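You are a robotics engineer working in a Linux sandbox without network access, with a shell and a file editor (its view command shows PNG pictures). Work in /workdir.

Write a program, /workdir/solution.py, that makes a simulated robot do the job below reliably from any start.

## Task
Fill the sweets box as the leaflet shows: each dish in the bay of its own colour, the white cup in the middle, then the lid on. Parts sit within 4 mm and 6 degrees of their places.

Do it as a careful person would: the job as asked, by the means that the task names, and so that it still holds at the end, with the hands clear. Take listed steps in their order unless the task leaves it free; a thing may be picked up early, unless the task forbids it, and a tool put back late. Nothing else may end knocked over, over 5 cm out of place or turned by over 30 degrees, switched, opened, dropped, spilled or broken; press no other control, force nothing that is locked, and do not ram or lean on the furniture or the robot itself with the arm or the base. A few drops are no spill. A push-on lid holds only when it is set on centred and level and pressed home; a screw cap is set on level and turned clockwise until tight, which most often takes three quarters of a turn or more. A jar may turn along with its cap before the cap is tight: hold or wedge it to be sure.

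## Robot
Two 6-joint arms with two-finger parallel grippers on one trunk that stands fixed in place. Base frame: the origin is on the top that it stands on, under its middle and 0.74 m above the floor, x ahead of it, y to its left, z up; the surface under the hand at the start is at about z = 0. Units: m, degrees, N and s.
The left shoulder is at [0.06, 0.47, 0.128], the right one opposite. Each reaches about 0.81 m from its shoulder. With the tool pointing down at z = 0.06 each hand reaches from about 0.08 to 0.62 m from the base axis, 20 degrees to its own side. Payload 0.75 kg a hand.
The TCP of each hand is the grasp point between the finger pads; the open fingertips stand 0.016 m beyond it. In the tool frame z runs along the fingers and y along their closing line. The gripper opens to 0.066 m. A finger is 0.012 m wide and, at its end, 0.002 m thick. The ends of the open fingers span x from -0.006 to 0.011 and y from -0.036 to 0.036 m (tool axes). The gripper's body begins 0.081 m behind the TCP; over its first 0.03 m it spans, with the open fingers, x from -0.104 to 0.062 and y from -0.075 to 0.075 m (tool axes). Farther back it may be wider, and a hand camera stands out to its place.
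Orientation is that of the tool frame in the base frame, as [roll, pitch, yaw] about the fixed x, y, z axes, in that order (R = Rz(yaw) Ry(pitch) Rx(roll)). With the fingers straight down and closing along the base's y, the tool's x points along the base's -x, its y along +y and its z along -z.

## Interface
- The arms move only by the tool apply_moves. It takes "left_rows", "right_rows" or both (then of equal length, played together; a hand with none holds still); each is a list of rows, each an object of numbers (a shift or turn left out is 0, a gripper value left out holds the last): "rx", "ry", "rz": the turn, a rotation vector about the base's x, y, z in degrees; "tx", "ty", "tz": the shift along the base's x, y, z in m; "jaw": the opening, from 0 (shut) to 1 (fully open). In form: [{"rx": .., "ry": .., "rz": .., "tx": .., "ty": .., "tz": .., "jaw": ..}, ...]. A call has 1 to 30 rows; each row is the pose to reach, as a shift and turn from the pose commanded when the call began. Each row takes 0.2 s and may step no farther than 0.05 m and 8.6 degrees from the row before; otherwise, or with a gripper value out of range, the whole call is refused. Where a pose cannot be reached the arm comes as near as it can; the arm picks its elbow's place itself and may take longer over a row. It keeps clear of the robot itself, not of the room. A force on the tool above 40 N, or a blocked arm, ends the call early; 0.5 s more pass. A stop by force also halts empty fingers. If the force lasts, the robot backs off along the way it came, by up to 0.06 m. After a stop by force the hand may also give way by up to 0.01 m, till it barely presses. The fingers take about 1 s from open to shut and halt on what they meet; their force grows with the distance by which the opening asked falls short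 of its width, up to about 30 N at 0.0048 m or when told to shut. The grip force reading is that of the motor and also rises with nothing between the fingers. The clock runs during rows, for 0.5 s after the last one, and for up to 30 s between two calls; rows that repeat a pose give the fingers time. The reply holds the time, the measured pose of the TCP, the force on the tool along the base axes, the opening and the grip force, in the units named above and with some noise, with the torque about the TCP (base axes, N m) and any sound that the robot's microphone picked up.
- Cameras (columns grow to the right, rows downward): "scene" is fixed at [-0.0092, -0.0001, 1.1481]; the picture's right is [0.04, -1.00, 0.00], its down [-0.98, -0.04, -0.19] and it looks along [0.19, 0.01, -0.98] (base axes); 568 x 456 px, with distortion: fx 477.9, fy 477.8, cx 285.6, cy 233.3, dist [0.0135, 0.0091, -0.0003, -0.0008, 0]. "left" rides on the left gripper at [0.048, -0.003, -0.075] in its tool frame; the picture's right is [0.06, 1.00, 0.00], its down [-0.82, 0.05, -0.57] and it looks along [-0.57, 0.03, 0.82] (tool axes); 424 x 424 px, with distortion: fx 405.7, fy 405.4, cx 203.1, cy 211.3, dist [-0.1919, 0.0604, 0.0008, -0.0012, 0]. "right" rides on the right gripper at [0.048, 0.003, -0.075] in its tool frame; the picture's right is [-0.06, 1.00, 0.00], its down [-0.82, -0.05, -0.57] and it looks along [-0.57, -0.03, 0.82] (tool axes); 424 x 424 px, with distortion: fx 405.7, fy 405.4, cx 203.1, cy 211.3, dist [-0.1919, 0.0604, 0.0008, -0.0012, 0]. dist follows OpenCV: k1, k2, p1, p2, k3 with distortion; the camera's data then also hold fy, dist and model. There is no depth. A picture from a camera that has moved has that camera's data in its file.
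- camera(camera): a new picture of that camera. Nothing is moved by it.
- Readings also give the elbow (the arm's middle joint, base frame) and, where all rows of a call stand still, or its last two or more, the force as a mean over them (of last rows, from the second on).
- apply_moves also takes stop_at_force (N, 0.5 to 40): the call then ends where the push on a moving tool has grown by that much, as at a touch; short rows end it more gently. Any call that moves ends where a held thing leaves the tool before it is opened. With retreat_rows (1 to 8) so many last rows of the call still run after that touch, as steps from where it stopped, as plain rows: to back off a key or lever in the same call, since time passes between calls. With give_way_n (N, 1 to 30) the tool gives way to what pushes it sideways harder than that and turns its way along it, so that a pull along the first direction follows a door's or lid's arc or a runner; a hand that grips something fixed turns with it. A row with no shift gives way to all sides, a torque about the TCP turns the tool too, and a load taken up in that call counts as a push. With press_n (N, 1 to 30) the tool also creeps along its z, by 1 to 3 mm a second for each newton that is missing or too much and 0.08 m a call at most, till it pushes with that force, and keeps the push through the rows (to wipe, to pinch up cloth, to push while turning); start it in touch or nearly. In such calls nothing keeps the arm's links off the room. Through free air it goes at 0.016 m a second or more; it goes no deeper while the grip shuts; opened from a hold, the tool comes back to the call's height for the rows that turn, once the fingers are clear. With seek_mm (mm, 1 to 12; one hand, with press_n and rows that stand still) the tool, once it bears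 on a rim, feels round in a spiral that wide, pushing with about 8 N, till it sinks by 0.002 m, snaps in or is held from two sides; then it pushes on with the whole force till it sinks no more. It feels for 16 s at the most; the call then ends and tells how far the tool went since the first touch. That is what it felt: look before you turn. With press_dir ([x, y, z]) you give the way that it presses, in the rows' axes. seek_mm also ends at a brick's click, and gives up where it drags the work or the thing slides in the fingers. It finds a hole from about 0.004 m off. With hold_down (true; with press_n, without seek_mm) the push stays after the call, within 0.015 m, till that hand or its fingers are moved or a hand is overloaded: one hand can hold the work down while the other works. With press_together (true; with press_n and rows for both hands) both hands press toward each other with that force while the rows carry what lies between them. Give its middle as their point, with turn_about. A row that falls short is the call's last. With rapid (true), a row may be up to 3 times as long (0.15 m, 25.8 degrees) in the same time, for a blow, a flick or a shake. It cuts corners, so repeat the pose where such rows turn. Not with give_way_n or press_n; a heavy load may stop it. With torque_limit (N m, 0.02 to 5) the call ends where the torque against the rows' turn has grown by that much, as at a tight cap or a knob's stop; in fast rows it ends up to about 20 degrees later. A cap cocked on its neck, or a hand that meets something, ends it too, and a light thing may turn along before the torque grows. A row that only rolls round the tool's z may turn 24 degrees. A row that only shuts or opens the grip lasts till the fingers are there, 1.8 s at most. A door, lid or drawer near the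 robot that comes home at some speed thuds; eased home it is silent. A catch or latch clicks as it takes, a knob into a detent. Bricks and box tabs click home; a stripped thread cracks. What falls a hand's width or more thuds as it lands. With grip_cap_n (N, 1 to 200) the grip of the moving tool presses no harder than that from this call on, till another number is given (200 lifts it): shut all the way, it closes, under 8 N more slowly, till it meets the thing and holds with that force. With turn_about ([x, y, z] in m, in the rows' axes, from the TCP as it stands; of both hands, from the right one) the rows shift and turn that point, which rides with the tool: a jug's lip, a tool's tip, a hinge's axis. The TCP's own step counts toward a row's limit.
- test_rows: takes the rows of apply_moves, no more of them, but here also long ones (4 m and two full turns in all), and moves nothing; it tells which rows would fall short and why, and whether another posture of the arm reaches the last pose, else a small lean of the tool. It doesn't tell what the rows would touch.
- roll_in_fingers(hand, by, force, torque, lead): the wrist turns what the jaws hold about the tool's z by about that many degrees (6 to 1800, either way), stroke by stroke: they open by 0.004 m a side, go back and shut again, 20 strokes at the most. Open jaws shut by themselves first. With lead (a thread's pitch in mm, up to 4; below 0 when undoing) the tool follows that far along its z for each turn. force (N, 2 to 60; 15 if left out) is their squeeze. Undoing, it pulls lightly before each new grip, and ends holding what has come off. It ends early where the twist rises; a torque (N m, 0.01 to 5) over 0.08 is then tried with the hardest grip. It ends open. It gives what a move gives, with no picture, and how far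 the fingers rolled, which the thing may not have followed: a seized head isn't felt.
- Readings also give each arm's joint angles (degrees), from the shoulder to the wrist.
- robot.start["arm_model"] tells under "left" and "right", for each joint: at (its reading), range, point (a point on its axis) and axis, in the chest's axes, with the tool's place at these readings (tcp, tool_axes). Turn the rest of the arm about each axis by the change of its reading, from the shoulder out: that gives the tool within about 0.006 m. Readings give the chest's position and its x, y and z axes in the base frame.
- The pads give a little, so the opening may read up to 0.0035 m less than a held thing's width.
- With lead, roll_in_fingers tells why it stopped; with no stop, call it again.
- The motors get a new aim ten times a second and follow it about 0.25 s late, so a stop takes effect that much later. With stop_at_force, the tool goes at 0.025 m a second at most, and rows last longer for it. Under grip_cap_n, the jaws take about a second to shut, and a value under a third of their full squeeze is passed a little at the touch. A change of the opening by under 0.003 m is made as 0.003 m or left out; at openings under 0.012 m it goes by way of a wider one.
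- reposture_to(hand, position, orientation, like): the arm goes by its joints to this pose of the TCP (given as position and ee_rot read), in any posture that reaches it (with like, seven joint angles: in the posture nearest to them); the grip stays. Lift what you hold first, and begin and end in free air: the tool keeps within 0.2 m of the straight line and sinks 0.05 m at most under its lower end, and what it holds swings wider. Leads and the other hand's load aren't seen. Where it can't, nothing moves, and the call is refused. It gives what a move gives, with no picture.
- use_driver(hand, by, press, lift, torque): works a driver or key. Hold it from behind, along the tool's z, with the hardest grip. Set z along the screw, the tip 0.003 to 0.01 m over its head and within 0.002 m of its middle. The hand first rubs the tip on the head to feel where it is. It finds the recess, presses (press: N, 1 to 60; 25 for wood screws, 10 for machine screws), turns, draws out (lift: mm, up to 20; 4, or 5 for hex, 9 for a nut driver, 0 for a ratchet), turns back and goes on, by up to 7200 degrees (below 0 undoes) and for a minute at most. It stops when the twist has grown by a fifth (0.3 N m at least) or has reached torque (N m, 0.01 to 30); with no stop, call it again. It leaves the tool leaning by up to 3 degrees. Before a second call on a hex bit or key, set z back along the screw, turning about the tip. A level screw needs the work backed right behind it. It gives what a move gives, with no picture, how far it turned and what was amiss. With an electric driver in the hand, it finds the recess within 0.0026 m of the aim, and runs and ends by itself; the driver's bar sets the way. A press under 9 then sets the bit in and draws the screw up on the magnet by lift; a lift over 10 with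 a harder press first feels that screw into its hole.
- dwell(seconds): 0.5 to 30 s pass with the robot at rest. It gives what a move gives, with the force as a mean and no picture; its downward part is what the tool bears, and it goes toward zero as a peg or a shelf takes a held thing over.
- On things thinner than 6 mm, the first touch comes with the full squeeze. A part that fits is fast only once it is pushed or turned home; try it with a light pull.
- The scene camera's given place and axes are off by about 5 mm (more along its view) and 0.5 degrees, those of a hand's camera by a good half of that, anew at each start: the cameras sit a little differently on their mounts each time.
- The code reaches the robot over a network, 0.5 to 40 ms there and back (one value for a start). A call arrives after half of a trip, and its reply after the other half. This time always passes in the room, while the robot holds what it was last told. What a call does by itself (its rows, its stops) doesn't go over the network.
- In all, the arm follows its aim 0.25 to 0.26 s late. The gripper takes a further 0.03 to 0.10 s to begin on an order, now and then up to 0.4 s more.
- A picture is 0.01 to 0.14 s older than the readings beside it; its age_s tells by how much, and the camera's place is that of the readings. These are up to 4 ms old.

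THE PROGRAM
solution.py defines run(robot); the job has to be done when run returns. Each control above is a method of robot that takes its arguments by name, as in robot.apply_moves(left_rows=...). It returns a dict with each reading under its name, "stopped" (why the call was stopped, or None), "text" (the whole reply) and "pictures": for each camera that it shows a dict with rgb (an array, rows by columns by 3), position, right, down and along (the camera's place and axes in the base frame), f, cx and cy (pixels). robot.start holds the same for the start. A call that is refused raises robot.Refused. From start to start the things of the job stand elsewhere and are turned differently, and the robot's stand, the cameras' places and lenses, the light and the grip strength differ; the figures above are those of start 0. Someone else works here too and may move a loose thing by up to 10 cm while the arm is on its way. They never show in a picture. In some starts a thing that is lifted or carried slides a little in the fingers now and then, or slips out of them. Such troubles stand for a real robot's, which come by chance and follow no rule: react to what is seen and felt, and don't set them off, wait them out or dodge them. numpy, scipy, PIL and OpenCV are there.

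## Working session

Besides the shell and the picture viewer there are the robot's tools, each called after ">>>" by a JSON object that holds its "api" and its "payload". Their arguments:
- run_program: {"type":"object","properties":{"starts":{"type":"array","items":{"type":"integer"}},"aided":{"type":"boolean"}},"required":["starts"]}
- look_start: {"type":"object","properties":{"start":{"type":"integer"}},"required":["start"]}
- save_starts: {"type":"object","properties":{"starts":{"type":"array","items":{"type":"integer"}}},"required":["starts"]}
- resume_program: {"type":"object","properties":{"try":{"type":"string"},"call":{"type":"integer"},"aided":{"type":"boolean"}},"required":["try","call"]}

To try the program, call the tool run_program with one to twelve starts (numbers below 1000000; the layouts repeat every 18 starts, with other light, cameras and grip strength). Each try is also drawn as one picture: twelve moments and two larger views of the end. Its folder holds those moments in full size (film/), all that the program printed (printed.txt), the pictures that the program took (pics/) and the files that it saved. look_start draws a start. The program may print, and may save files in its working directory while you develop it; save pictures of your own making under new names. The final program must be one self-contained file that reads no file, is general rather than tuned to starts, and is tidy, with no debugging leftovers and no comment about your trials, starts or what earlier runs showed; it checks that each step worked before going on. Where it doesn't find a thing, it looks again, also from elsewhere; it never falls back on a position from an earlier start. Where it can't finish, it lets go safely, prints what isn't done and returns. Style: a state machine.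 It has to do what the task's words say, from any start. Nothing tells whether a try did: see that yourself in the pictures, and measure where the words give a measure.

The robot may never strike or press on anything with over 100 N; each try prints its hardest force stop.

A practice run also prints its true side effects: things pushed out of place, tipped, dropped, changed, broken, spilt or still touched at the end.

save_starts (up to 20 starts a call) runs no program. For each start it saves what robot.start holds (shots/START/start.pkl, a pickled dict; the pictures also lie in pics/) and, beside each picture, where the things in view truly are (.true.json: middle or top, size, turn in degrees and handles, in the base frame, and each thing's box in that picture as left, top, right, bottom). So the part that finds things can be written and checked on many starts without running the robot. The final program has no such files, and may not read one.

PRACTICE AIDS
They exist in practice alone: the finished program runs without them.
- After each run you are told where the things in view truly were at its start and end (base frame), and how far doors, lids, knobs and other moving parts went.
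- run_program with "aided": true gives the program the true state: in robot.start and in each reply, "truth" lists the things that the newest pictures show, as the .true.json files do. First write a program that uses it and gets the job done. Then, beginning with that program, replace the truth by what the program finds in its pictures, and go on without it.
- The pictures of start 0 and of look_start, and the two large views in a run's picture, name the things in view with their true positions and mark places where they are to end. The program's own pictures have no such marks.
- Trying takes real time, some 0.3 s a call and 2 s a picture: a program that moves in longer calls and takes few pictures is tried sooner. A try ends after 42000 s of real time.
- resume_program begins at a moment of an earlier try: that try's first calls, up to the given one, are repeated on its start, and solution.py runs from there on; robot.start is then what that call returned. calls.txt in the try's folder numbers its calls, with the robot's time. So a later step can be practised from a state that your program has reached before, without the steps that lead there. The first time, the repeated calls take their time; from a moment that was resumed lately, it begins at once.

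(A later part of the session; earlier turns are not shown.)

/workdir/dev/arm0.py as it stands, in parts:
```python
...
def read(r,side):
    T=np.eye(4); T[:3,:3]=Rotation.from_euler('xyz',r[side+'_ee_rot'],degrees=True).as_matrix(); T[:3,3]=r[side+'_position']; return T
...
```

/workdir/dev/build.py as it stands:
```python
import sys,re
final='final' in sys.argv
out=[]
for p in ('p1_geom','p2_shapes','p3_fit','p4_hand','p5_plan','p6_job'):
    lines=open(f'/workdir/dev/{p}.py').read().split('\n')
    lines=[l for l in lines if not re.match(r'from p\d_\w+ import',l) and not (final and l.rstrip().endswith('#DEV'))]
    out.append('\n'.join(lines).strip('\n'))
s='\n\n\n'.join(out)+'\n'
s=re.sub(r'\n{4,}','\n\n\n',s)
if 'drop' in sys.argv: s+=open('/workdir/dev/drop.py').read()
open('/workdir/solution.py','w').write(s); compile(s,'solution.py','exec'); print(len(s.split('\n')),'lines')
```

>>> {"api": "run_program", "payload": {"starts": [58,63,64,65,66,67,68,69,70,71]}}

```text
start 58: the program ran to its end; ended at 688 s after 491 calls; force stops 0; side effects: none; picture: runs/026_start58/film.png
truly, at the start (base frame, m): lacquer sweets box middle [0.327, -0.061, 0.01], turned -87.0 degrees; candied coconut dish middle [0.163, 0.008, 0.015], turned -127.0 degrees; candied ginger dish middle [0.448, 0.266, 0.025], turned 78.0 degrees; candied kumquat dish middle [0.479, 0.078, 0.023], turned 78.0 degrees; candied lotus seed dish middle [0.337, 0.312, 0.025], turned -21.0 degrees; candied tamarind dish middle [0.547, 0.285, 0.02], turned 50.0 degrees; candied winter melon dish middle [0.313, 0.138, 0.025], turned 16.0 degrees; melon seed cup middle [0.249, -0.358, 0.032], turned -118.0 degrees; sweets box lid middle [0.42, -0.331, 0.05], turned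 -88.0 degrees; sweet dish board middle [0.373, 0.219, 0.005], turned -90.0 degrees; sweets lid board middle [0.37, -0.333, 0.005], turned -88.0 degrees; sweets box leaflet middle [0.65, -0.064, 0.133], turned -92.0 degrees
truly, at the end (base frame, m): lacquer sweets box middle [0.323, -0.056, 0.01], turned -87.0 degrees; candied coconut dish middle [0.379, -0.054, 0.021], turned -87.0 degrees; candied ginger dish middle [0.348, -0.005, 0.021], turned -27.0 degrees; candied kumquat dish middle [0.294, -0.01, 0.021], turned 33.0 degrees; candied lotus seed dish middle [0.268, -0.06, 0.021], turned 93.0 degrees; candied tamarind dish middle [0.297, -0.106, 0.021], turned 153.0 degrees; candied winter melon dish middle [0.354, -0.103, 0.021], turned -147.0 degrees; melon seed cup middle [0.324, -0.057, 0.028], turned -147.0 degrees; sweets box lid middle [0.323, -0.055, 0.046], turned -87.0 degrees; sweets lid board middle [0.37, -0.333, 0.005], turned -88.0 degrees; sweet dish board middle [0.373, 0.219, 0.005], turned -90.0 degrees
Interrupted in step 'deliver': stopped in row 4 (left hand): the held thing left the tool; the commanded pose is now the measured one
The box is filled and its lid is on.
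tries [1, 1, 1, 3, 2, 2, 1, 1] t 687.9

start 63: the program ran to its end; ended at 580 s after 474 calls; force stops 0; side effects: none; picture: runs/026_start63/film.png
truly, at the start (base frame, m): lacquer sweets box middle [0.274, -0.036, 0.01], turned -87.0 degrees; candied coconut dish middle [0.272, 0.152, 0.025], turned -28.0 degrees; candied ginger dish middle [0.48, 0.352, 0.024], turned -139.0 degrees; candied kumquat dish middle [0.434, -0.013, 0.015], turned 75.0 degrees; candied lotus seed dish middle [0.35, 0.408, 0.015], turned 57.0 degrees; candied tamarind dish middle [0.121, 0.208, 0.015], turned 109.0 degrees; candied winter melon dish middle [0.185, 0.365, 0.025], turned -136.0 degrees; melon seed cup middle [0.182, -0.304, 0.032], turned -78.0 degrees; sweets box lid middle [0.371, -0.421, 0.05], turned 163.0 degrees; sweet dish board middle [0.325, 0.25, 0.005], turned -90.0 degrees; sweets box leaflet middle [0.6, -0.011, 0.133], turned -87.0 degrees; sweets lid board middle [0.315, -0.323, 0.005], turned -89.0 degrees
truly, at the end (base frame, m): lacquer sweets box middle [0.275, -0.038, 0.01], turned -87.0 degrees; candied coconut dish middle [0.332, -0.036, 0.021], turned -87.0 degrees; candied ginger dish middle [0.3, 0.012, 0.021], turned -27.0 degrees; candied kumquat dish middle [0.245, 0.01, 0.021], turned 34.0 degrees; candied lotus seed dish middle [0.219, -0.041, 0.021], turned 93.0 degrees; candied tamarind dish middle [0.248, -0.088, 0.021], turned 153.0 degrees; candied winter melon dish middle [0.305, -0.085, 0.021], turned -147.0 degrees; melon seed cup middle [0.276, -0.038, 0.028], turned -86.0 degrees; sweets box lid middle [0.276, -0.037, 0.046], turned -147.0 degrees; sweets lid board middle [0.315, -0.323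, 0.005], turned -89.0 degrees; sweet dish board middle [0.325, 0.25, 0.005], turned -90.0 degrees
The box is filled and its lid is on.
tries [1, 1, 1, 1, 1, 2, 1, 1] t 580.1

start 64: the program ran to its end; ended at 538 s after 410 calls; force stops 0; side effects: none; picture: runs/026_start64/film.png
truly, at the start (base frame, m): lacquer sweets box middle [0.362, -0.06, 0.01], turned -90.0 degrees; candied coconut dish middle [0.369, 0.113, 0.025], turned 151.0 degrees; candied ginger dish middle [0.233, 0.36, 0.021], turned -98.0 degrees; candied kumquat dish middle [0.202, 0.237, 0.025], turned -57.0 degrees; candied lotus seed dish middle [0.328, 0.274, 0.025], turned 94.0 degrees; candied tamarind dish middle [0.447, 0.236, 0.025], turned 137.0 degrees; candied winter melon dish middle [0.178, -0.021, 0.015], turned 113.0 degrees; melon seed cup middle [0.244, -0.397, 0.032], turned 121.0 degrees; sweets box lid middle [0.418, -0.348, 0.05], turned -88.0 degrees; sweet dish board middle [0.342, 0.213, 0.005], turned -86.0 degrees; sweets box leaflet middle [0.655, -0.04, 0.133], turned -88.0 degrees; sweets lid board middle [0.368, -0.35, 0.005], turned -88.0 degrees
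truly, at the end (base frame, m): lacquer sweets box middle [0.366, -0.059, 0.01], turned -91.0 degrees; candied coconut dish middle [0.422, -0.062, 0.021], turned -91.0 degrees; candied ginger dish middle [0.394, -0.012, 0.021], turned -31.0 degrees; candied kumquat dish middle [0.339, -0.01, 0.021], turned 29.0 degrees; candied lotus seed dish middle [0.31, -0.058, 0.021], turned 89.0 degrees; candied tamarind dish middle [0.338, -0.109, 0.021], turned 149.0 degrees; candied winter melon dish middle [0.393, -0.109, 0.021], turned -150.0 degrees; melon seed cup middle [0.366, -0.06, 0.028], turned 89.0 degrees; sweets box lid middle [0.367, -0.058, 0.046], turned -91.0 degrees; sweets lid board middle [0.368, -0.35, 0.005], turned -88.0 degrees; sweet dish board middle [0.342, 0.213, 0.005], turned -86.0 degrees
The box is filled and its lid is on.
tries [1, 2, 1, 1, 1, 1, 1, 1] t 537.5

start 65: the program ran to its end; ended at 576 s after 420 calls; force stops 0; side effects: none; picture: runs/026_start65/film.png
truly, at the start (base frame, m): lacquer sweets box middle [0.357, -0.066, 0.01], turned -95.0 degrees; candied coconut dish middle [0.33, 0.166, 0.025], turned -99.0 degrees; candied ginger dish middle [0.214, 0.306, 0.025], turned -122.0 degrees; candied kumquat dish middle [0.436, 0.169, 0.025], turned -148.0 degrees; candied lotus seed dish middle [0.323, 0.358, 0.025], turned -94.0 degrees; candied tamarind dish middle [0.513, 0.271, 0.025], turned 92.0 degrees; candied winter melon dish middle [0.198, -0.01, 0.015], turned 89.0 degrees; melon seed cup middle [0.185, -0.231, 0.022], turned 31.0 degrees; sweets box lid middle [0.423, -0.333, 0.05], turned -91.0 degrees; sweet dish board middle [0.35, 0.225, 0.005], turned -99.0 degrees; sweets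 lid board middle [0.373, -0.332, 0.005], turned -91.0 degrees; sweets box leaflet middle [0.658, -0.089, 0.133], turned -91.0 degrees
truly, at the end (base frame, m): lacquer sweets box middle [0.357, -0.065, 0.01], turned -95.0 degrees; candied coconut dish middle [0.413, -0.07, 0.021], turned -95.0 degrees; candied ginger dish middle [0.389, -0.018, 0.021], turned -35.0 degrees; candied kumquat dish middle [0.334, -0.015, 0.021], turned 25.0 degrees; candied lotus seed dish middle [0.301, -0.061, 0.021], turned 85.0 degrees; candied tamarind dish middle [0.326, -0.112, 0.021], turned 145.0 degrees; candied winter melon dish middle [0.381, -0.115, 0.021], turned -155.0 degrees; melon seed cup middle [0.357, -0.064, 0.028], turned 25.0 degrees; sweets box lid middle [0.358, -0.064, 0.046], turned -95.0 degrees; sweets lid board middle [0.373, -0.332, 0.005], turned -91.0 degrees; sweet dish board middle [0.35, 0.225, 0.005], turned -99.0 degrees
The box is filled and its lid is on.
tries [2, 1, 1, 1, 1, 1, 1, 1] t 575.9

start 66: the program ran to its end; ended at 668 s after 450 calls; force stops 0; side effects: none; picture: runs/026_start66/film.png
truly, at the start (base frame, m): lacquer sweets box middle [0.325, -0.089, 0.01], turned -87.0 degrees; candied coconut dish middle [0.526, 0.243, 0.021], turned 74.0 degrees; candied ginger dish middle [0.189, 0.286, 0.022], turned -110.0 degrees; candied kumquat dish middle [0.394, 0.114, 0.025], turned -124.0 degrees; candied lotus seed dish middle [0.336, 0.291, 0.025], turned 122.0 degrees; candied tamarind dish middle [0.433, 0.259, 0.025], turned 93.0 degrees; candied winter melon dish middle [0.24, 0.096, 0.025], turned -16.0 degrees; melon seed cup middle [0.252, -0.395, 0.032], turned -4.0 degrees; sweets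 box lid middle [0.401, -0.383, 0.05], turned 87.0 degrees; sweet dish board middle [0.357, 0.193, 0.005], turned -87.0 degrees; sweets lid board middle [0.344, -0.373, 0.005], turned -90.0 degrees; sweets box leaflet middle [0.66, -0.078, 0.133], turned -88.0 degrees
truly, at the end (base frame, m): lacquer sweets box middle [0.326, -0.09, 0.01], turned -87.0 degrees; candied coconut dish middle [0.382, -0.086, 0.021], turned -87.0 degrees; candied ginger dish middle [0.353, -0.04, 0.021], turned -26.0 degrees; candied kumquat dish middle [0.295, -0.043, 0.021], turned 33.0 degrees; candied lotus seed dish middle [0.271, -0.093, 0.021], turned 93.0 degrees; candied tamarind dish middle [0.3, -0.139, 0.021], turned 153.0 degrees; candied winter melon dish middle [0.357, -0.136, 0.021], turned -147.0 degrees; melon seed cup middle [0.326, -0.09, 0.028], turned -27.0 degrees; sweets box lid middle [0.326, -0.088, 0.046], turned 93.0 degrees; sweets lid board middle [0.344, -0.373, 0.005], turned -90.0 degrees; sweet dish board middle [0.357, 0.193, 0.005], turned -87.0 degrees
The box is filled and its lid is on.
tries [2, 1, 1, 1, 2, 2, 1, 2] t 667.9

start 67: the program ran to its end; ended at 491 s after 366 calls; force stops 0; side effects: none; picture: runs/026_start67/film.png
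truly, at the start (base frame, m): lacquer sweets box middle [0.331, 0.029, 0.01], turned -95.0 degrees; candied coconut dish middle [0.53, 0.342, 0.024], turned -24.0 degrees; candied ginger dish middle [0.212, 0.335, 0.023], turned -173.0 degrees; candied kumquat dish middle [0.427, 0.384, 0.025], turned 81.0 degrees; candied lotus seed dish middle [0.167, 0.215, 0.015], turned 137.0 degrees; candied tamarind dish middle [0.332, 0.423, 0.025], turned 110.0 degrees; candied winter melon dish middle [0.432, 0.219, 0.025], turned -138.0 degrees; melon seed cup middle [0.167, -0.153, 0.022], turned 148.0 degrees; sweets box lid middle [0.396, -0.364, 0.049], turned -101.0 degrees; sweet dish board middle [0.375, 0.3, 0.005], turned -90.0 degrees; sweets lid board middle [0.337, -0.27, 0.005], turned -99.0 degrees; sweets box leaflet middle [0.65, 0.02, 0.133], turned -91.0 degrees
truly, at the end (base frame, m): lacquer sweets box middle [0.336, 0.027, 0.01], turned -95.0 degrees; candied coconut dish middle [0.393, 0.021, 0.021], turned -95.0 degrees; candied ginger dish middle [0.369, 0.072, 0.021], turned -35.0 degrees; candied kumquat dish middle [0.312, 0.077, 0.021], turned 25.0 degrees; candied lotus seed dish middle [0.28, 0.03, 0.021], turned 85.0 degrees; candied tamarind dish middle [0.305, -0.02, 0.021], turned 146.0 degrees; candied winter melon dish middle [0.361, -0.025, 0.021], turned -155.0 degrees; melon seed cup middle [0.337, 0.027, 0.028], turned 86.0 degrees; sweets box lid middle [0.338, 0.027, 0.046], turned -34.0 degrees; sweet dish board middle [0.375, 0.3, 0.005], turned -90.0 degrees; sweets lid board middle [0.337, -0.27, 0.005], turned -99.0 degrees; cake box leaflet middle [0.08, -0.801, 0.133], turned 0.0 degrees
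The box is filled and its lid is on.
tries [1, 1, 1, 1, 1, 1, 1, 1] t 491.4

start 68: the program ran to its end; ended at 576 s after 401 calls; force stops 0; side effects: none; picture: runs/026_start68/film.png
truly, at the start (base frame, m): lacquer sweets box middle [0.326, 0.018, 0.01], turned -89.0 degrees; candied coconut dish middle [0.17, 0.227, 0.015], turned 55.0 degrees; candied ginger dish middle [0.364, 0.226, 0.025], turned -129.0 degrees; candied kumquat dish middle [0.455, 0.238, 0.025], turned 90.0 degrees; candied lotus seed dish middle [0.538, 0.392, 0.023], turned 3.0 degrees; candied tamarind dish middle [0.432, 0.41, 0.025], turned 92.0 degrees; candied winter melon dish middle [0.19, 0.359, 0.019], turned -65.0 degrees; melon seed cup middle [0.484, -0.038, 0.022], turned 31.0 degrees; sweets box lid middle [0.218, -0.274, 0.049], turned 143.0 degrees; sweet dish board middle [0.375, 0.3, 0.005], turned -90.0 degrees; sweets lid board middle [0.374, -0.264, 0.005], turned -89.0 degrees; sweets box leaflet middle [0.664, 0.029, 0.133], turned -90.0 degrees
truly, at the end (base frame, m): lacquer sweets box middle [0.329, 0.013, 0.01], turned -89.0 degrees; candied coconut dish middle [0.386, 0.013, 0.021], turned -89.0 degrees; candied ginger dish middle [0.357, 0.062, 0.021], turned -29.0 degrees; candied kumquat dish middle [0.299, 0.061, 0.021], turned 31.0 degrees; candied lotus seed dish middle [0.274, 0.013, 0.021], turned 91.0 degrees; candied tamarind dish middle [0.302, -0.037, 0.021], turned 151.0 degrees; candied winter melon dish middle [0.358, -0.035, 0.021], turned -149.0 degrees; melon seed cup middle [0.329, 0.013, 0.028], turned 31.0 degrees; sweets box lid middle [0.33, 0.014, 0.046], turned 152.0 degrees; sweet dish board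 middle [0.375, 0.3, 0.005], turned -90.0 degrees; sweets lid board middle [0.374, -0.264, 0.005], turned -89.0 degrees; cake box leaflet middle [0.08, -0.801, 0.133], turned 0.0 degrees
The box is filled and its lid is on.
tries [1, 1, 1, 2, 1, 1, 1, 1] t 576.1

start 69: the program ran to its end; ended at 565 s after 429 calls; force stops 0; side effects: none; picture: runs/026_start69/film.png
truly, at the start (base frame, m): lacquer sweets box middle [0.252, -0.023, 0.01], turned -93.0 degrees; candied coconut dish middle [0.269, 0.409, 0.022], turned 96.0 degrees; candied ginger dish middle [0.299, 0.308, 0.025], turned 180.0 degrees; candied kumquat dish middle [0.314, 0.182, 0.025], turned -137.0 degrees; candied lotus seed dish middle [0.124, 0.177, 0.015], turned -86.0 degrees; candied tamarind dish middle [0.411, 0.339, 0.025], turned 72.0 degrees; candied winter melon dish middle [0.207, 0.189, 0.025], turned -84.0 degrees; melon seed cup middle [0.18, -0.306, 0.032], turned -135.0 degrees; sweets box lid middle [0.375, -0.29, 0.05], turned -90.0 degrees; sweets lid board middle [0.325, -0.29, 0.005], turned -90.0 degrees; sweets box leaflet middle [0.608, -0.019, 0.133], turned -89.0 degrees; sweet dish board middle [0.3, 0.261, 0.005], turned -84.0 degrees
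truly, at the end (base frame, m): lacquer sweets box middle [0.253, -0.023, 0.01], turned -93.0 degrees; candied coconut dish middle [0.309, -0.027, 0.021], turned -92.0 degrees; candied ginger dish middle [0.282, 0.023, 0.021], turned -33.0 degrees; candied kumquat dish middle [0.227, 0.026, 0.021], turned 28.0 degrees; candied lotus seed dish middle [0.196, -0.022, 0.021], turned 87.0 degrees; candied tamarind dish middle [0.221, -0.071, 0.021], turned 147.0 degrees; candied winter melon dish middle [0.278, -0.073, 0.021], turned -152.0 degrees; melon seed cup middle [0.253, -0.023, 0.028], turned -153.0 degrees; sweets box lid middle [0.253, -0.022, 0.046], turned -93.0 degrees; sweets lid board middle [0.325, -0.29, 0.005], turned -90.0 degrees; sweet dish board middle [0.3, 0.261, 0.005], turned -84.0 degrees
The box is filled and its lid is on.
tries [1, 1, 1, 2, 1, 2, 1, 1] t 565.1

start 70: the program ran to its end; ended at 618 s after 418 calls; force stops 0; side effects: none; picture: runs/026_start70/film.png
truly, at the start (base frame, m): lacquer sweets box middle [0.351, -0.068, 0.01], turned -91.0 degrees; candied coconut dish middle [0.182, 0.249, 0.015], turned -69.0 degrees; candied ginger dish middle [0.253, 0.358, 0.02], turned 24.0 degrees; candied kumquat dish middle [0.455, 0.272, 0.025], turned -49.0 degrees; candied lotus seed dish middle [0.171, 0.034, 0.015], turned -81.0 degrees; candied tamarind dish middle [0.382, 0.364, 0.015], turned -177.0 degrees; candied winter melon dish middle [0.352, 0.121, 0.025], turned -23.0 degrees; melon seed cup middle [0.22, -0.262, 0.032], turned -91.0 degrees; sweets box lid middle [0.39, -0.408, 0.05], turned -8.0 degrees; sweet dish board middle [0.375, 0.2, 0.005], turned -90.0 degrees; sweets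 lid board middle [0.361, -0.329, 0.005], turned -91.0 degrees; sweets box leaflet middle [0.648, -0.053, 0.133], turned -92.0 degrees
truly, at the end (base frame, m): lacquer sweets box middle [0.351, -0.066, 0.01], turned -90.0 degrees; candied coconut dish middle [0.408, -0.067, 0.021], turned -89.0 degrees; candied ginger dish middle [0.381, -0.017, 0.021], turned -30.0 degrees; candied kumquat dish middle [0.323, -0.018, 0.021], turned 30.0 degrees; candied lotus seed dish middle [0.296, -0.065, 0.021], turned 90.0 degrees; candied tamarind dish middle [0.323, -0.115, 0.021], turned 150.0 degrees; candied winter melon dish middle [0.379, -0.114, 0.021], turned -150.0 degrees; melon seed cup middle [0.352, -0.065, 0.028], turned -90.0 degrees; sweets box lid middle [0.353, -0.066, 0.046], turned 30.0 degrees; sweets lid board middle [0.361, -0.329, 0.005], turned -91.0 degrees; sweet dish board middle [0.375, 0.2, 0.005], turned -90.0 degrees
Interrupted in step 'grip': stopped in row 6 (left hand): the held thing left the tool; the commanded pose is now the measured one
The box is filled and its lid is on.
tries [1, 2, 1, 1, 1, 2, 2, 1] t 618.0

start 71: the program ran to its end; ended at 540 s after 393 calls; force stops 0; side effects: none; picture: runs/026_start71/film.png
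truly, at the start (base frame, m): lacquer sweets box middle [0.337, -0.056, 0.01], turned -90.0 degrees; candied coconut dish middle [0.469, 0.215, 0.025], turned -77.0 degrees; candied ginger dish middle [0.227, 0.344, 0.023], turned -46.0 degrees; candied kumquat dish middle [0.479, 0.106, 0.025], turned 96.0 degrees; candied lotus seed dish middle [0.35, 0.305, 0.025], turned 106.0 degrees; candied tamarind dish middle [0.521, 0.333, 0.025], turned 21.0 degrees; candied winter melon dish middle [0.169, 0.144, 0.015], turned -146.0 degrees; melon seed cup middle [0.493, -0.13, 0.022], turned -118.0 degrees; sweets box lid middle [0.412, -0.392, 0.05], turned -100.0 degrees; sweet dish board middle [0.375, 0.2, 0.005], turned -90.0 degrees; sweets box leaflet middle [0.651, -0.039, 0.133], turned -90.0 degrees; sweets lid board middle [0.355, -0.373, 0.005], turned -100.0 degrees
truly, at the end (base frame, m): lacquer sweets box middle [0.338, -0.058, 0.01], turned -90.0 degrees; candied coconut dish middle [0.394, -0.059, 0.021], turned -89.0 degrees; candied ginger dish middle [0.365, -0.011, 0.021], turned -30.0 degrees; candied kumquat dish middle [0.31, -0.01, 0.021], turned 29.0 degrees; candied lotus seed dish middle [0.281, -0.06, 0.021], turned 90.0 degrees; candied tamarind dish middle [0.311, -0.108, 0.021], turned 150.0 degrees; candied winter melon dish middle [0.366, -0.106, 0.021], turned -150.0 degrees; melon seed cup middle [0.338, -0.059, 0.028], turned -150.0 degrees; sweets box lid middle [0.339, -0.058, 0.046], turned -90.0 degrees; sweets lid board middle [0.355, -0.373, 0.005], turned -100.0 degrees; sweet dish board middle [0.375, 0.2, 0.005], turned -90.0 degrees
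The box is filled and its lid is on.
tries [2, 1, 1, 1, 1, 1, 1, 1] t 539.6
```

```bash
cd /workdir/dev; python summ.py 026 | cut -c1-500; python build.py final; cd ..; awk 'length>120{print FILENAME":"FNR": "length}' solution.py; python -m pyflakes solution.py 2>&1 | head; python - <<'E'
import ast,re
src=open('/workdir/solution.py').read(); t=ast.parse(src)
names=[n.name for n in ast.walk(t) if isinstance(n,(ast.FunctionDef,ast.ClassDef))]+[x.id for n in t.body if isinstance(n,ast.Assign) for tg in n.targets for x in ast.walk(tg) if isinstance(x,ast.Name)]
print('used once:',[n for n in set(names) if len(re.findall(r'\b'+n+r'\b',src))<2])
print('no docstring:',[n.name for n in ast.walk(t) if isinstance(n,(ast.FunctionDef,ast.ClassDef)) and not ast.get_docstring(n)])
E
```

```text
026_start58 tries [1, 1, 1, 3, 2, 2, 1, 1] t 687.9 | seat xy 2.2 z -0.6..5.1 (0.2) tilt 2.5 yaw 0.7 | 556:relay:purple 643:find:purple 777:relay:yellow 832:STOP[stopped in row 4 (left hand): the held thing left the t] 833:recover:yellow 838:find:yellow 1069:relay:pink 1159:find:pink
026_start63 tries [1, 1, 1, 1, 1, 2, 1, 1] t 580.1 | seat xy 1.7 z -0.5..1.6 (0.1) tilt 0.5 yaw 0.7 | 753:weak:box:0.7972028 789:relay:pink 867:find:pink
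026_start64 tries [1, 2, 1, 1, 1, 1, 1, 1] t 537.5 | seat xy 1.6 z -0.6..1.8 (0.3) tilt 0.9 yaw 0.5 | 267:relay:blue 356:find:blue
026_start65 tries [2, 1, 1, 1, 1, 1, 1, 1] t 575.9 | seat xy 1.7 z -0.4..1.7 (0.1) tilt 1.5 yaw 0.3 | 97:relay:red 169:find:red
026_start66 tries [2, 1, 1, 1, 2, 2, 1, 2] t 667.9 | seat xy 1.3 z -0.6..2.2 (0.2) tilt 4.8 yaw 0.6 | 97:relay:red 198:find:red 321:weak:box:0.7927928 708:relay:yellow 786:find:yellow 906:relay:pink 989:find:pink 1351:LOST:lid 1353:find:lid
026_start67 tries [1, 1, 1, 1, 1, 1, 1, 1] t 491.4 | seat xy 1.6 z -1.3..1.6 (0.1) tilt 0.5 yaw 0.6 | 1131:weak:box:0.7115942
026_start68 tries [1, 1, 1, 2, 1, 1, 1, 1] t 576.1 | seat xy 1.2 z -1.3..1.5 (0.1) tilt 0.9 yaw 0.8 | 465:relay:purple 544:find:purple
026_start69 tries [1, 1, 1, 2, 1, 2, 1, 1] t 565.1 | seat xy 1.6 z -0.4..1.1 (0.1) tilt 0.8 yaw 0.8 | 420:weak:green:0.78640777 510:relay:purple 579:find:purple 892:relay:pink 964:find:pink
026_start70 tries [1, 2, 1, 1, 1, 2, 2, 1] t 618.0 | seat xy 1.5 z -0.6..2.2 (0.2) tilt 0.8 yaw 0.6 | 266:STOP[stopped in row 6 (left hand): the held thing left the t] 267:recover:blue 272:find:blue 853:relay:pink 925:find:pink 1232:weak:box:0.79308915
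026_start71 tries [2, 1, 1, 1, 1, 1, 1, 1] t 539.6 | seat xy 2.1 z -0.5..1.9 (0.0) tilt 0.9 yaw 1.0 | 137:LOST:red 139:find:red 834:weak:box:0.79422385
1523 lines
solution.py:233: 124
solution.py:323: 122
solution.py:443: 122
solution.py:575: 124
solution.py:631: 130
solution.py:797: 126
solution.py:856: 121
solution.py:876: 121
solution.py:989: 122
solution.py:1153: 122
solution.py:1191: 121
solution.py:1257: 123
solution.py:1363: 121
python3.13: No module named pyflakes
used once: []
no docstring: ['yawed', 'inverse', 'carry', 'turn_of', 'yaw_of', 'bearing', 'shifted', 'wrap', 'norm', 'hexagon', 'at', 'loop', 'dots', 'patch', 'fingers_shape', 'camera_pose', 'sample', 'weighted_median', 'cost_of', 'title', 'run', '__init__', 'solid', 'lines', 'mark', 'pad', 'ridge', 'corners', '__init__', 'project', 'rays', '__init__', '__init__', 'read_pose', 'T', 'joints', 'opening', 'squeeze', 'jacobian', 'from_polar', 'steps', 'rows', 'send', 'set_jaw', 'raw_view', '__init__', '__init__', 'put', 'in_box', 'room_for', '__init__', 'run', 'travel', 'carrying', 'park', 'use', 'open_hand', 'shape', 'overview', 'likeliest', 'gripping', 'grip_width', 'destination', 'miss', 'easiest', 'easiest', 'remoteness']
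```

```bash
cd /workdir/dev; grep -h "SEAT" ../runs/026_start66/notes.txt | cut -c1-100; echo; grep -n "SEAT" ../runs/026_start58/notes.txt | sed -n 3,9p;  awk '$1>=1100 && $1<=1140' ../runs/026_start67/notes.txt | cut -c1-130; python show.py 026_start67 1131 1.2; cp /tmp/a.png /tmp/b.png
```

```text
327 SEAT red [0.5, 0.5, 0.3] [0.7, -0.0, -0.3]
471 SEAT blue [1.2, -0.4, 0.1] [-0.1, 0.1, 0.5]
586 SEAT green [-0.4, 0.4, -0.4] [0.0, 0.1, -0.2]
706 SEAT purple [0.8, -0.5, -0.0] [0.2, -0.2, -0.0]
904 SEAT yellow [-0.5, 0.0, 0.1] [0.4, 0.0, -0.6]
1110 SEAT pink [0.3, 0.4, 0.2] [0.2, 0.1, 0.1]
1127 SEAT red [0.1, 0.3, 0.5] [0.0, 0.4, -0.4]
1134 SEAT blue [0.9, -0.7, 0.4] [-0.1, 0.2, 0.5]
1141 SEAT green [-0.7, 0.2, -0.1] [-0.4, -0.1, -0.2]
1148 SEAT purple [1.0, -0.6, -0.4] [0.6, -0.2, -0.0]
1155 SEAT yellow [-0.8, 0.0, 0.2] [-0.3, 0.1, -0.4]
1162 SEAT pink [-0.1, 0.4, 0.4] [0.0, -0.0, 0.0]
1281 SEAT white [-0.3, -0.2, 0.5] [0.1, 0.2, -0.1]
1296 SEAT red [0.2, 0.4, 0.0] [0.2, 0.3, -0.4]
1303 SEAT blue [1.0, -0.6, 0.3] [-0.0, -0.1, 0.3]
1310 SEAT green [-0.5, 0.2, -0.6] [-0.6, -0.5, -0.2]
1317 SEAT purple [0.8, -0.7, -0.1] [0.4, -0.1, -0.1]
1324 SEAT yellow [-1.0, -0.4, 2.2] [1.0, 4.7, 0.2]
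1331 SEAT pink [-0.3, 0.3, 0.5] [0.1, -0.2, -0.1]
1338 SEAT white [-0.3, -0.6, 0.4] [0.4, -0.2, -0.0]
1471 SEAT lid [-0.7, 0.5, 1.4] [0.4, -0.4, -0.2]

190:554 SEAT green [1.0, -0.0, 0.3] [0.1, -0.2, 0.3]
264:775 SEAT purple [0.3, -0.6, 0.6] [-0.4, 0.3, 0.2]
299:876 SEAT red [-0.4, 0.0, 0.2] [-0.1, 0.4, -0.4]
303:883 SEAT blue [-0.8, 1.3, -0.4] [-0.4, -0.0, 0.2]
307:890 SEAT green [0.8, -0.5, -0.4] [-0.0, 0.2, 0.3]
311:897 SEAT purple [0.3, -0.4, 0.3] [0.3, 0.1, -0.0]
371:1067 SEAT yellow [0.3, 0.9, 0.1] [-0.2, -0.1, -0.7]
1102 track white 0.98513013 265 moved [0.0, -0.0, -0.0] [-0.0, 0.1, 0.1]
1104 track box 0.83651227 307 moved [-0.2, -0.2, 0.3] [-0.0, -0.1, 0.0]
1106 off 9.00 [0.7, 0.2, -1.1] [-0.6, 0.3, -0.2]
1110 track white 0.8921933 240 moved [0.0, -0.2, 0.4] [-0.5, -0.2, -0.1]
1112 track box 0.89058524 350 moved [0.1, -0.1, -0.3] [-0.1, 0.1, -0.2]
1114 off 1.00 [0.0, 0.6, 0.2] [0.4, 0.4, 0.1]
1115 STATE set_down white right 424.90
1118 down [0.2, 0.3, -0.1] [-1.0, -2.8, 9.0]
1121 down [0.4, 0.8, 0.1] [-0.6, -1.7, 13.1]
1126 STATE inspect white right 431.70
1131 track box 0.7115942 491 moved [0.2, -0.9, 1.9] [-0.2, -0.5, 0.2]
1133 track white 0.99346405 152 moved [0.7, 1.4, -1.2] [0.2, 0.3, 0.2]
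1135 track white 1.0 153 moved [0.1, 0.9, -2.0] [0.3, 0.7, 0.1]
1137 SEAT white [0.6, 1.5, -1.3] [0.2, 0.3, 0.2]
1138 STATE choose white right 434.00
1139 STATE review lid right 434.00
1140 lead box 0 1.00 0 [336.7, 24.6, 2.3]
```

View /tmp/b.png

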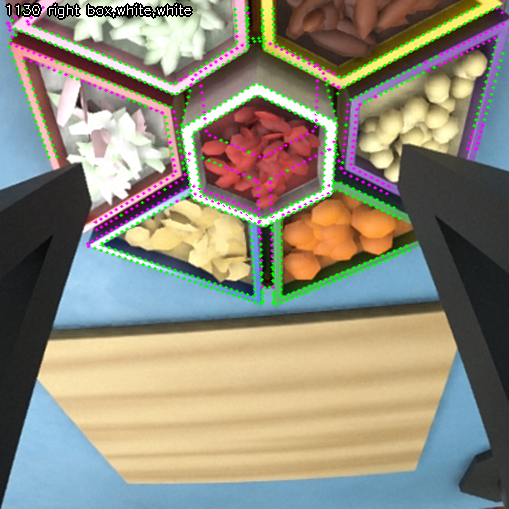

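```bash
cd /workdir/dev; cp -r /workdir/dev /workdir/dev_backup_026 2>/dev/null; rm -f /workdir/dev_backup_026/*.pkl; for f in p1_geom p2_shapes p3_fit p4_hand p5_plan p6_job; do awk -v f=$f 'length>120 && !/#DEV$/{print f":"FNR": "$0}' $f.py; done
```

```text
p2_shapes:158:     foot, shoulder, face = at(KNOB_RADIUS * circle, 0.0086), at(KNOB_RADIUS * circle, 0.022), at(0.01 * circle, KNOB_HEIGHT)
p3_fit:40:         self.rgb = raw * (1 + np.float32(np.subtract(gains, 1)) * (1 - (raw / 255) ** 6))    # burnt-out white stays white
p3_fit:160:     """Along each point's normal: the offsets tried, how much each is like the border of its face, and its exact place."""
p3_fit:292:             np.add.at(kernel, tuple(np.rint(carry(yawed(yaw), points)[:, :2].T / cell).astype(int) + half), 1 / len(points))
p3_fit:348:             if result.merit > best.merit and result.share > least_share(name, result) and recognised(view, name, shape, result.T):
p4_hand:145:                 wanted = np.linalg.lstsq(jacobian * (1, 0, 1, 1, 1, 1) * weights[:, None], steps[-1] * weights, rcond=None)[0]
p5_plan:5: GRIP_HEIGHTS = dict(dict.fromkeys(COLOURS, -0.013), white=-0.0115, lid=0.006)    # of the fingertips over a part's origin
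p5_plan:25:     return [((pitch / 16) ** 2, yawed(yaw, GRIP_HEIGHTS[name] * UP) @ DOWN @ pose(turn=(0, pitch, 0)) @ pose(-FINGERTIP))
p5_plan:139:             end, seat = min(((self.strain(hand, self.poses["box"] @ seat @ grasp, inside), seat) for seat in seats(name)),
p6_job:111:         """Note where a picture hints at a thing. A picture of the whole table is coarse, so its hints get more credit."""
p6_job:149:             if result and name != "box" and self.room.in_box(result.T) and (result.share < 0.86 or not self.tries[name]):
p6_job:225:         held = self.follow(view, self.name, expected, (0.002, 1.5)) or self.follow(view, self.name, expected, (0.005, 6.0))
p6_job:333:         """See that the parts are still in their places: after a mishap, and before the cup or the lid closes them in."""
```

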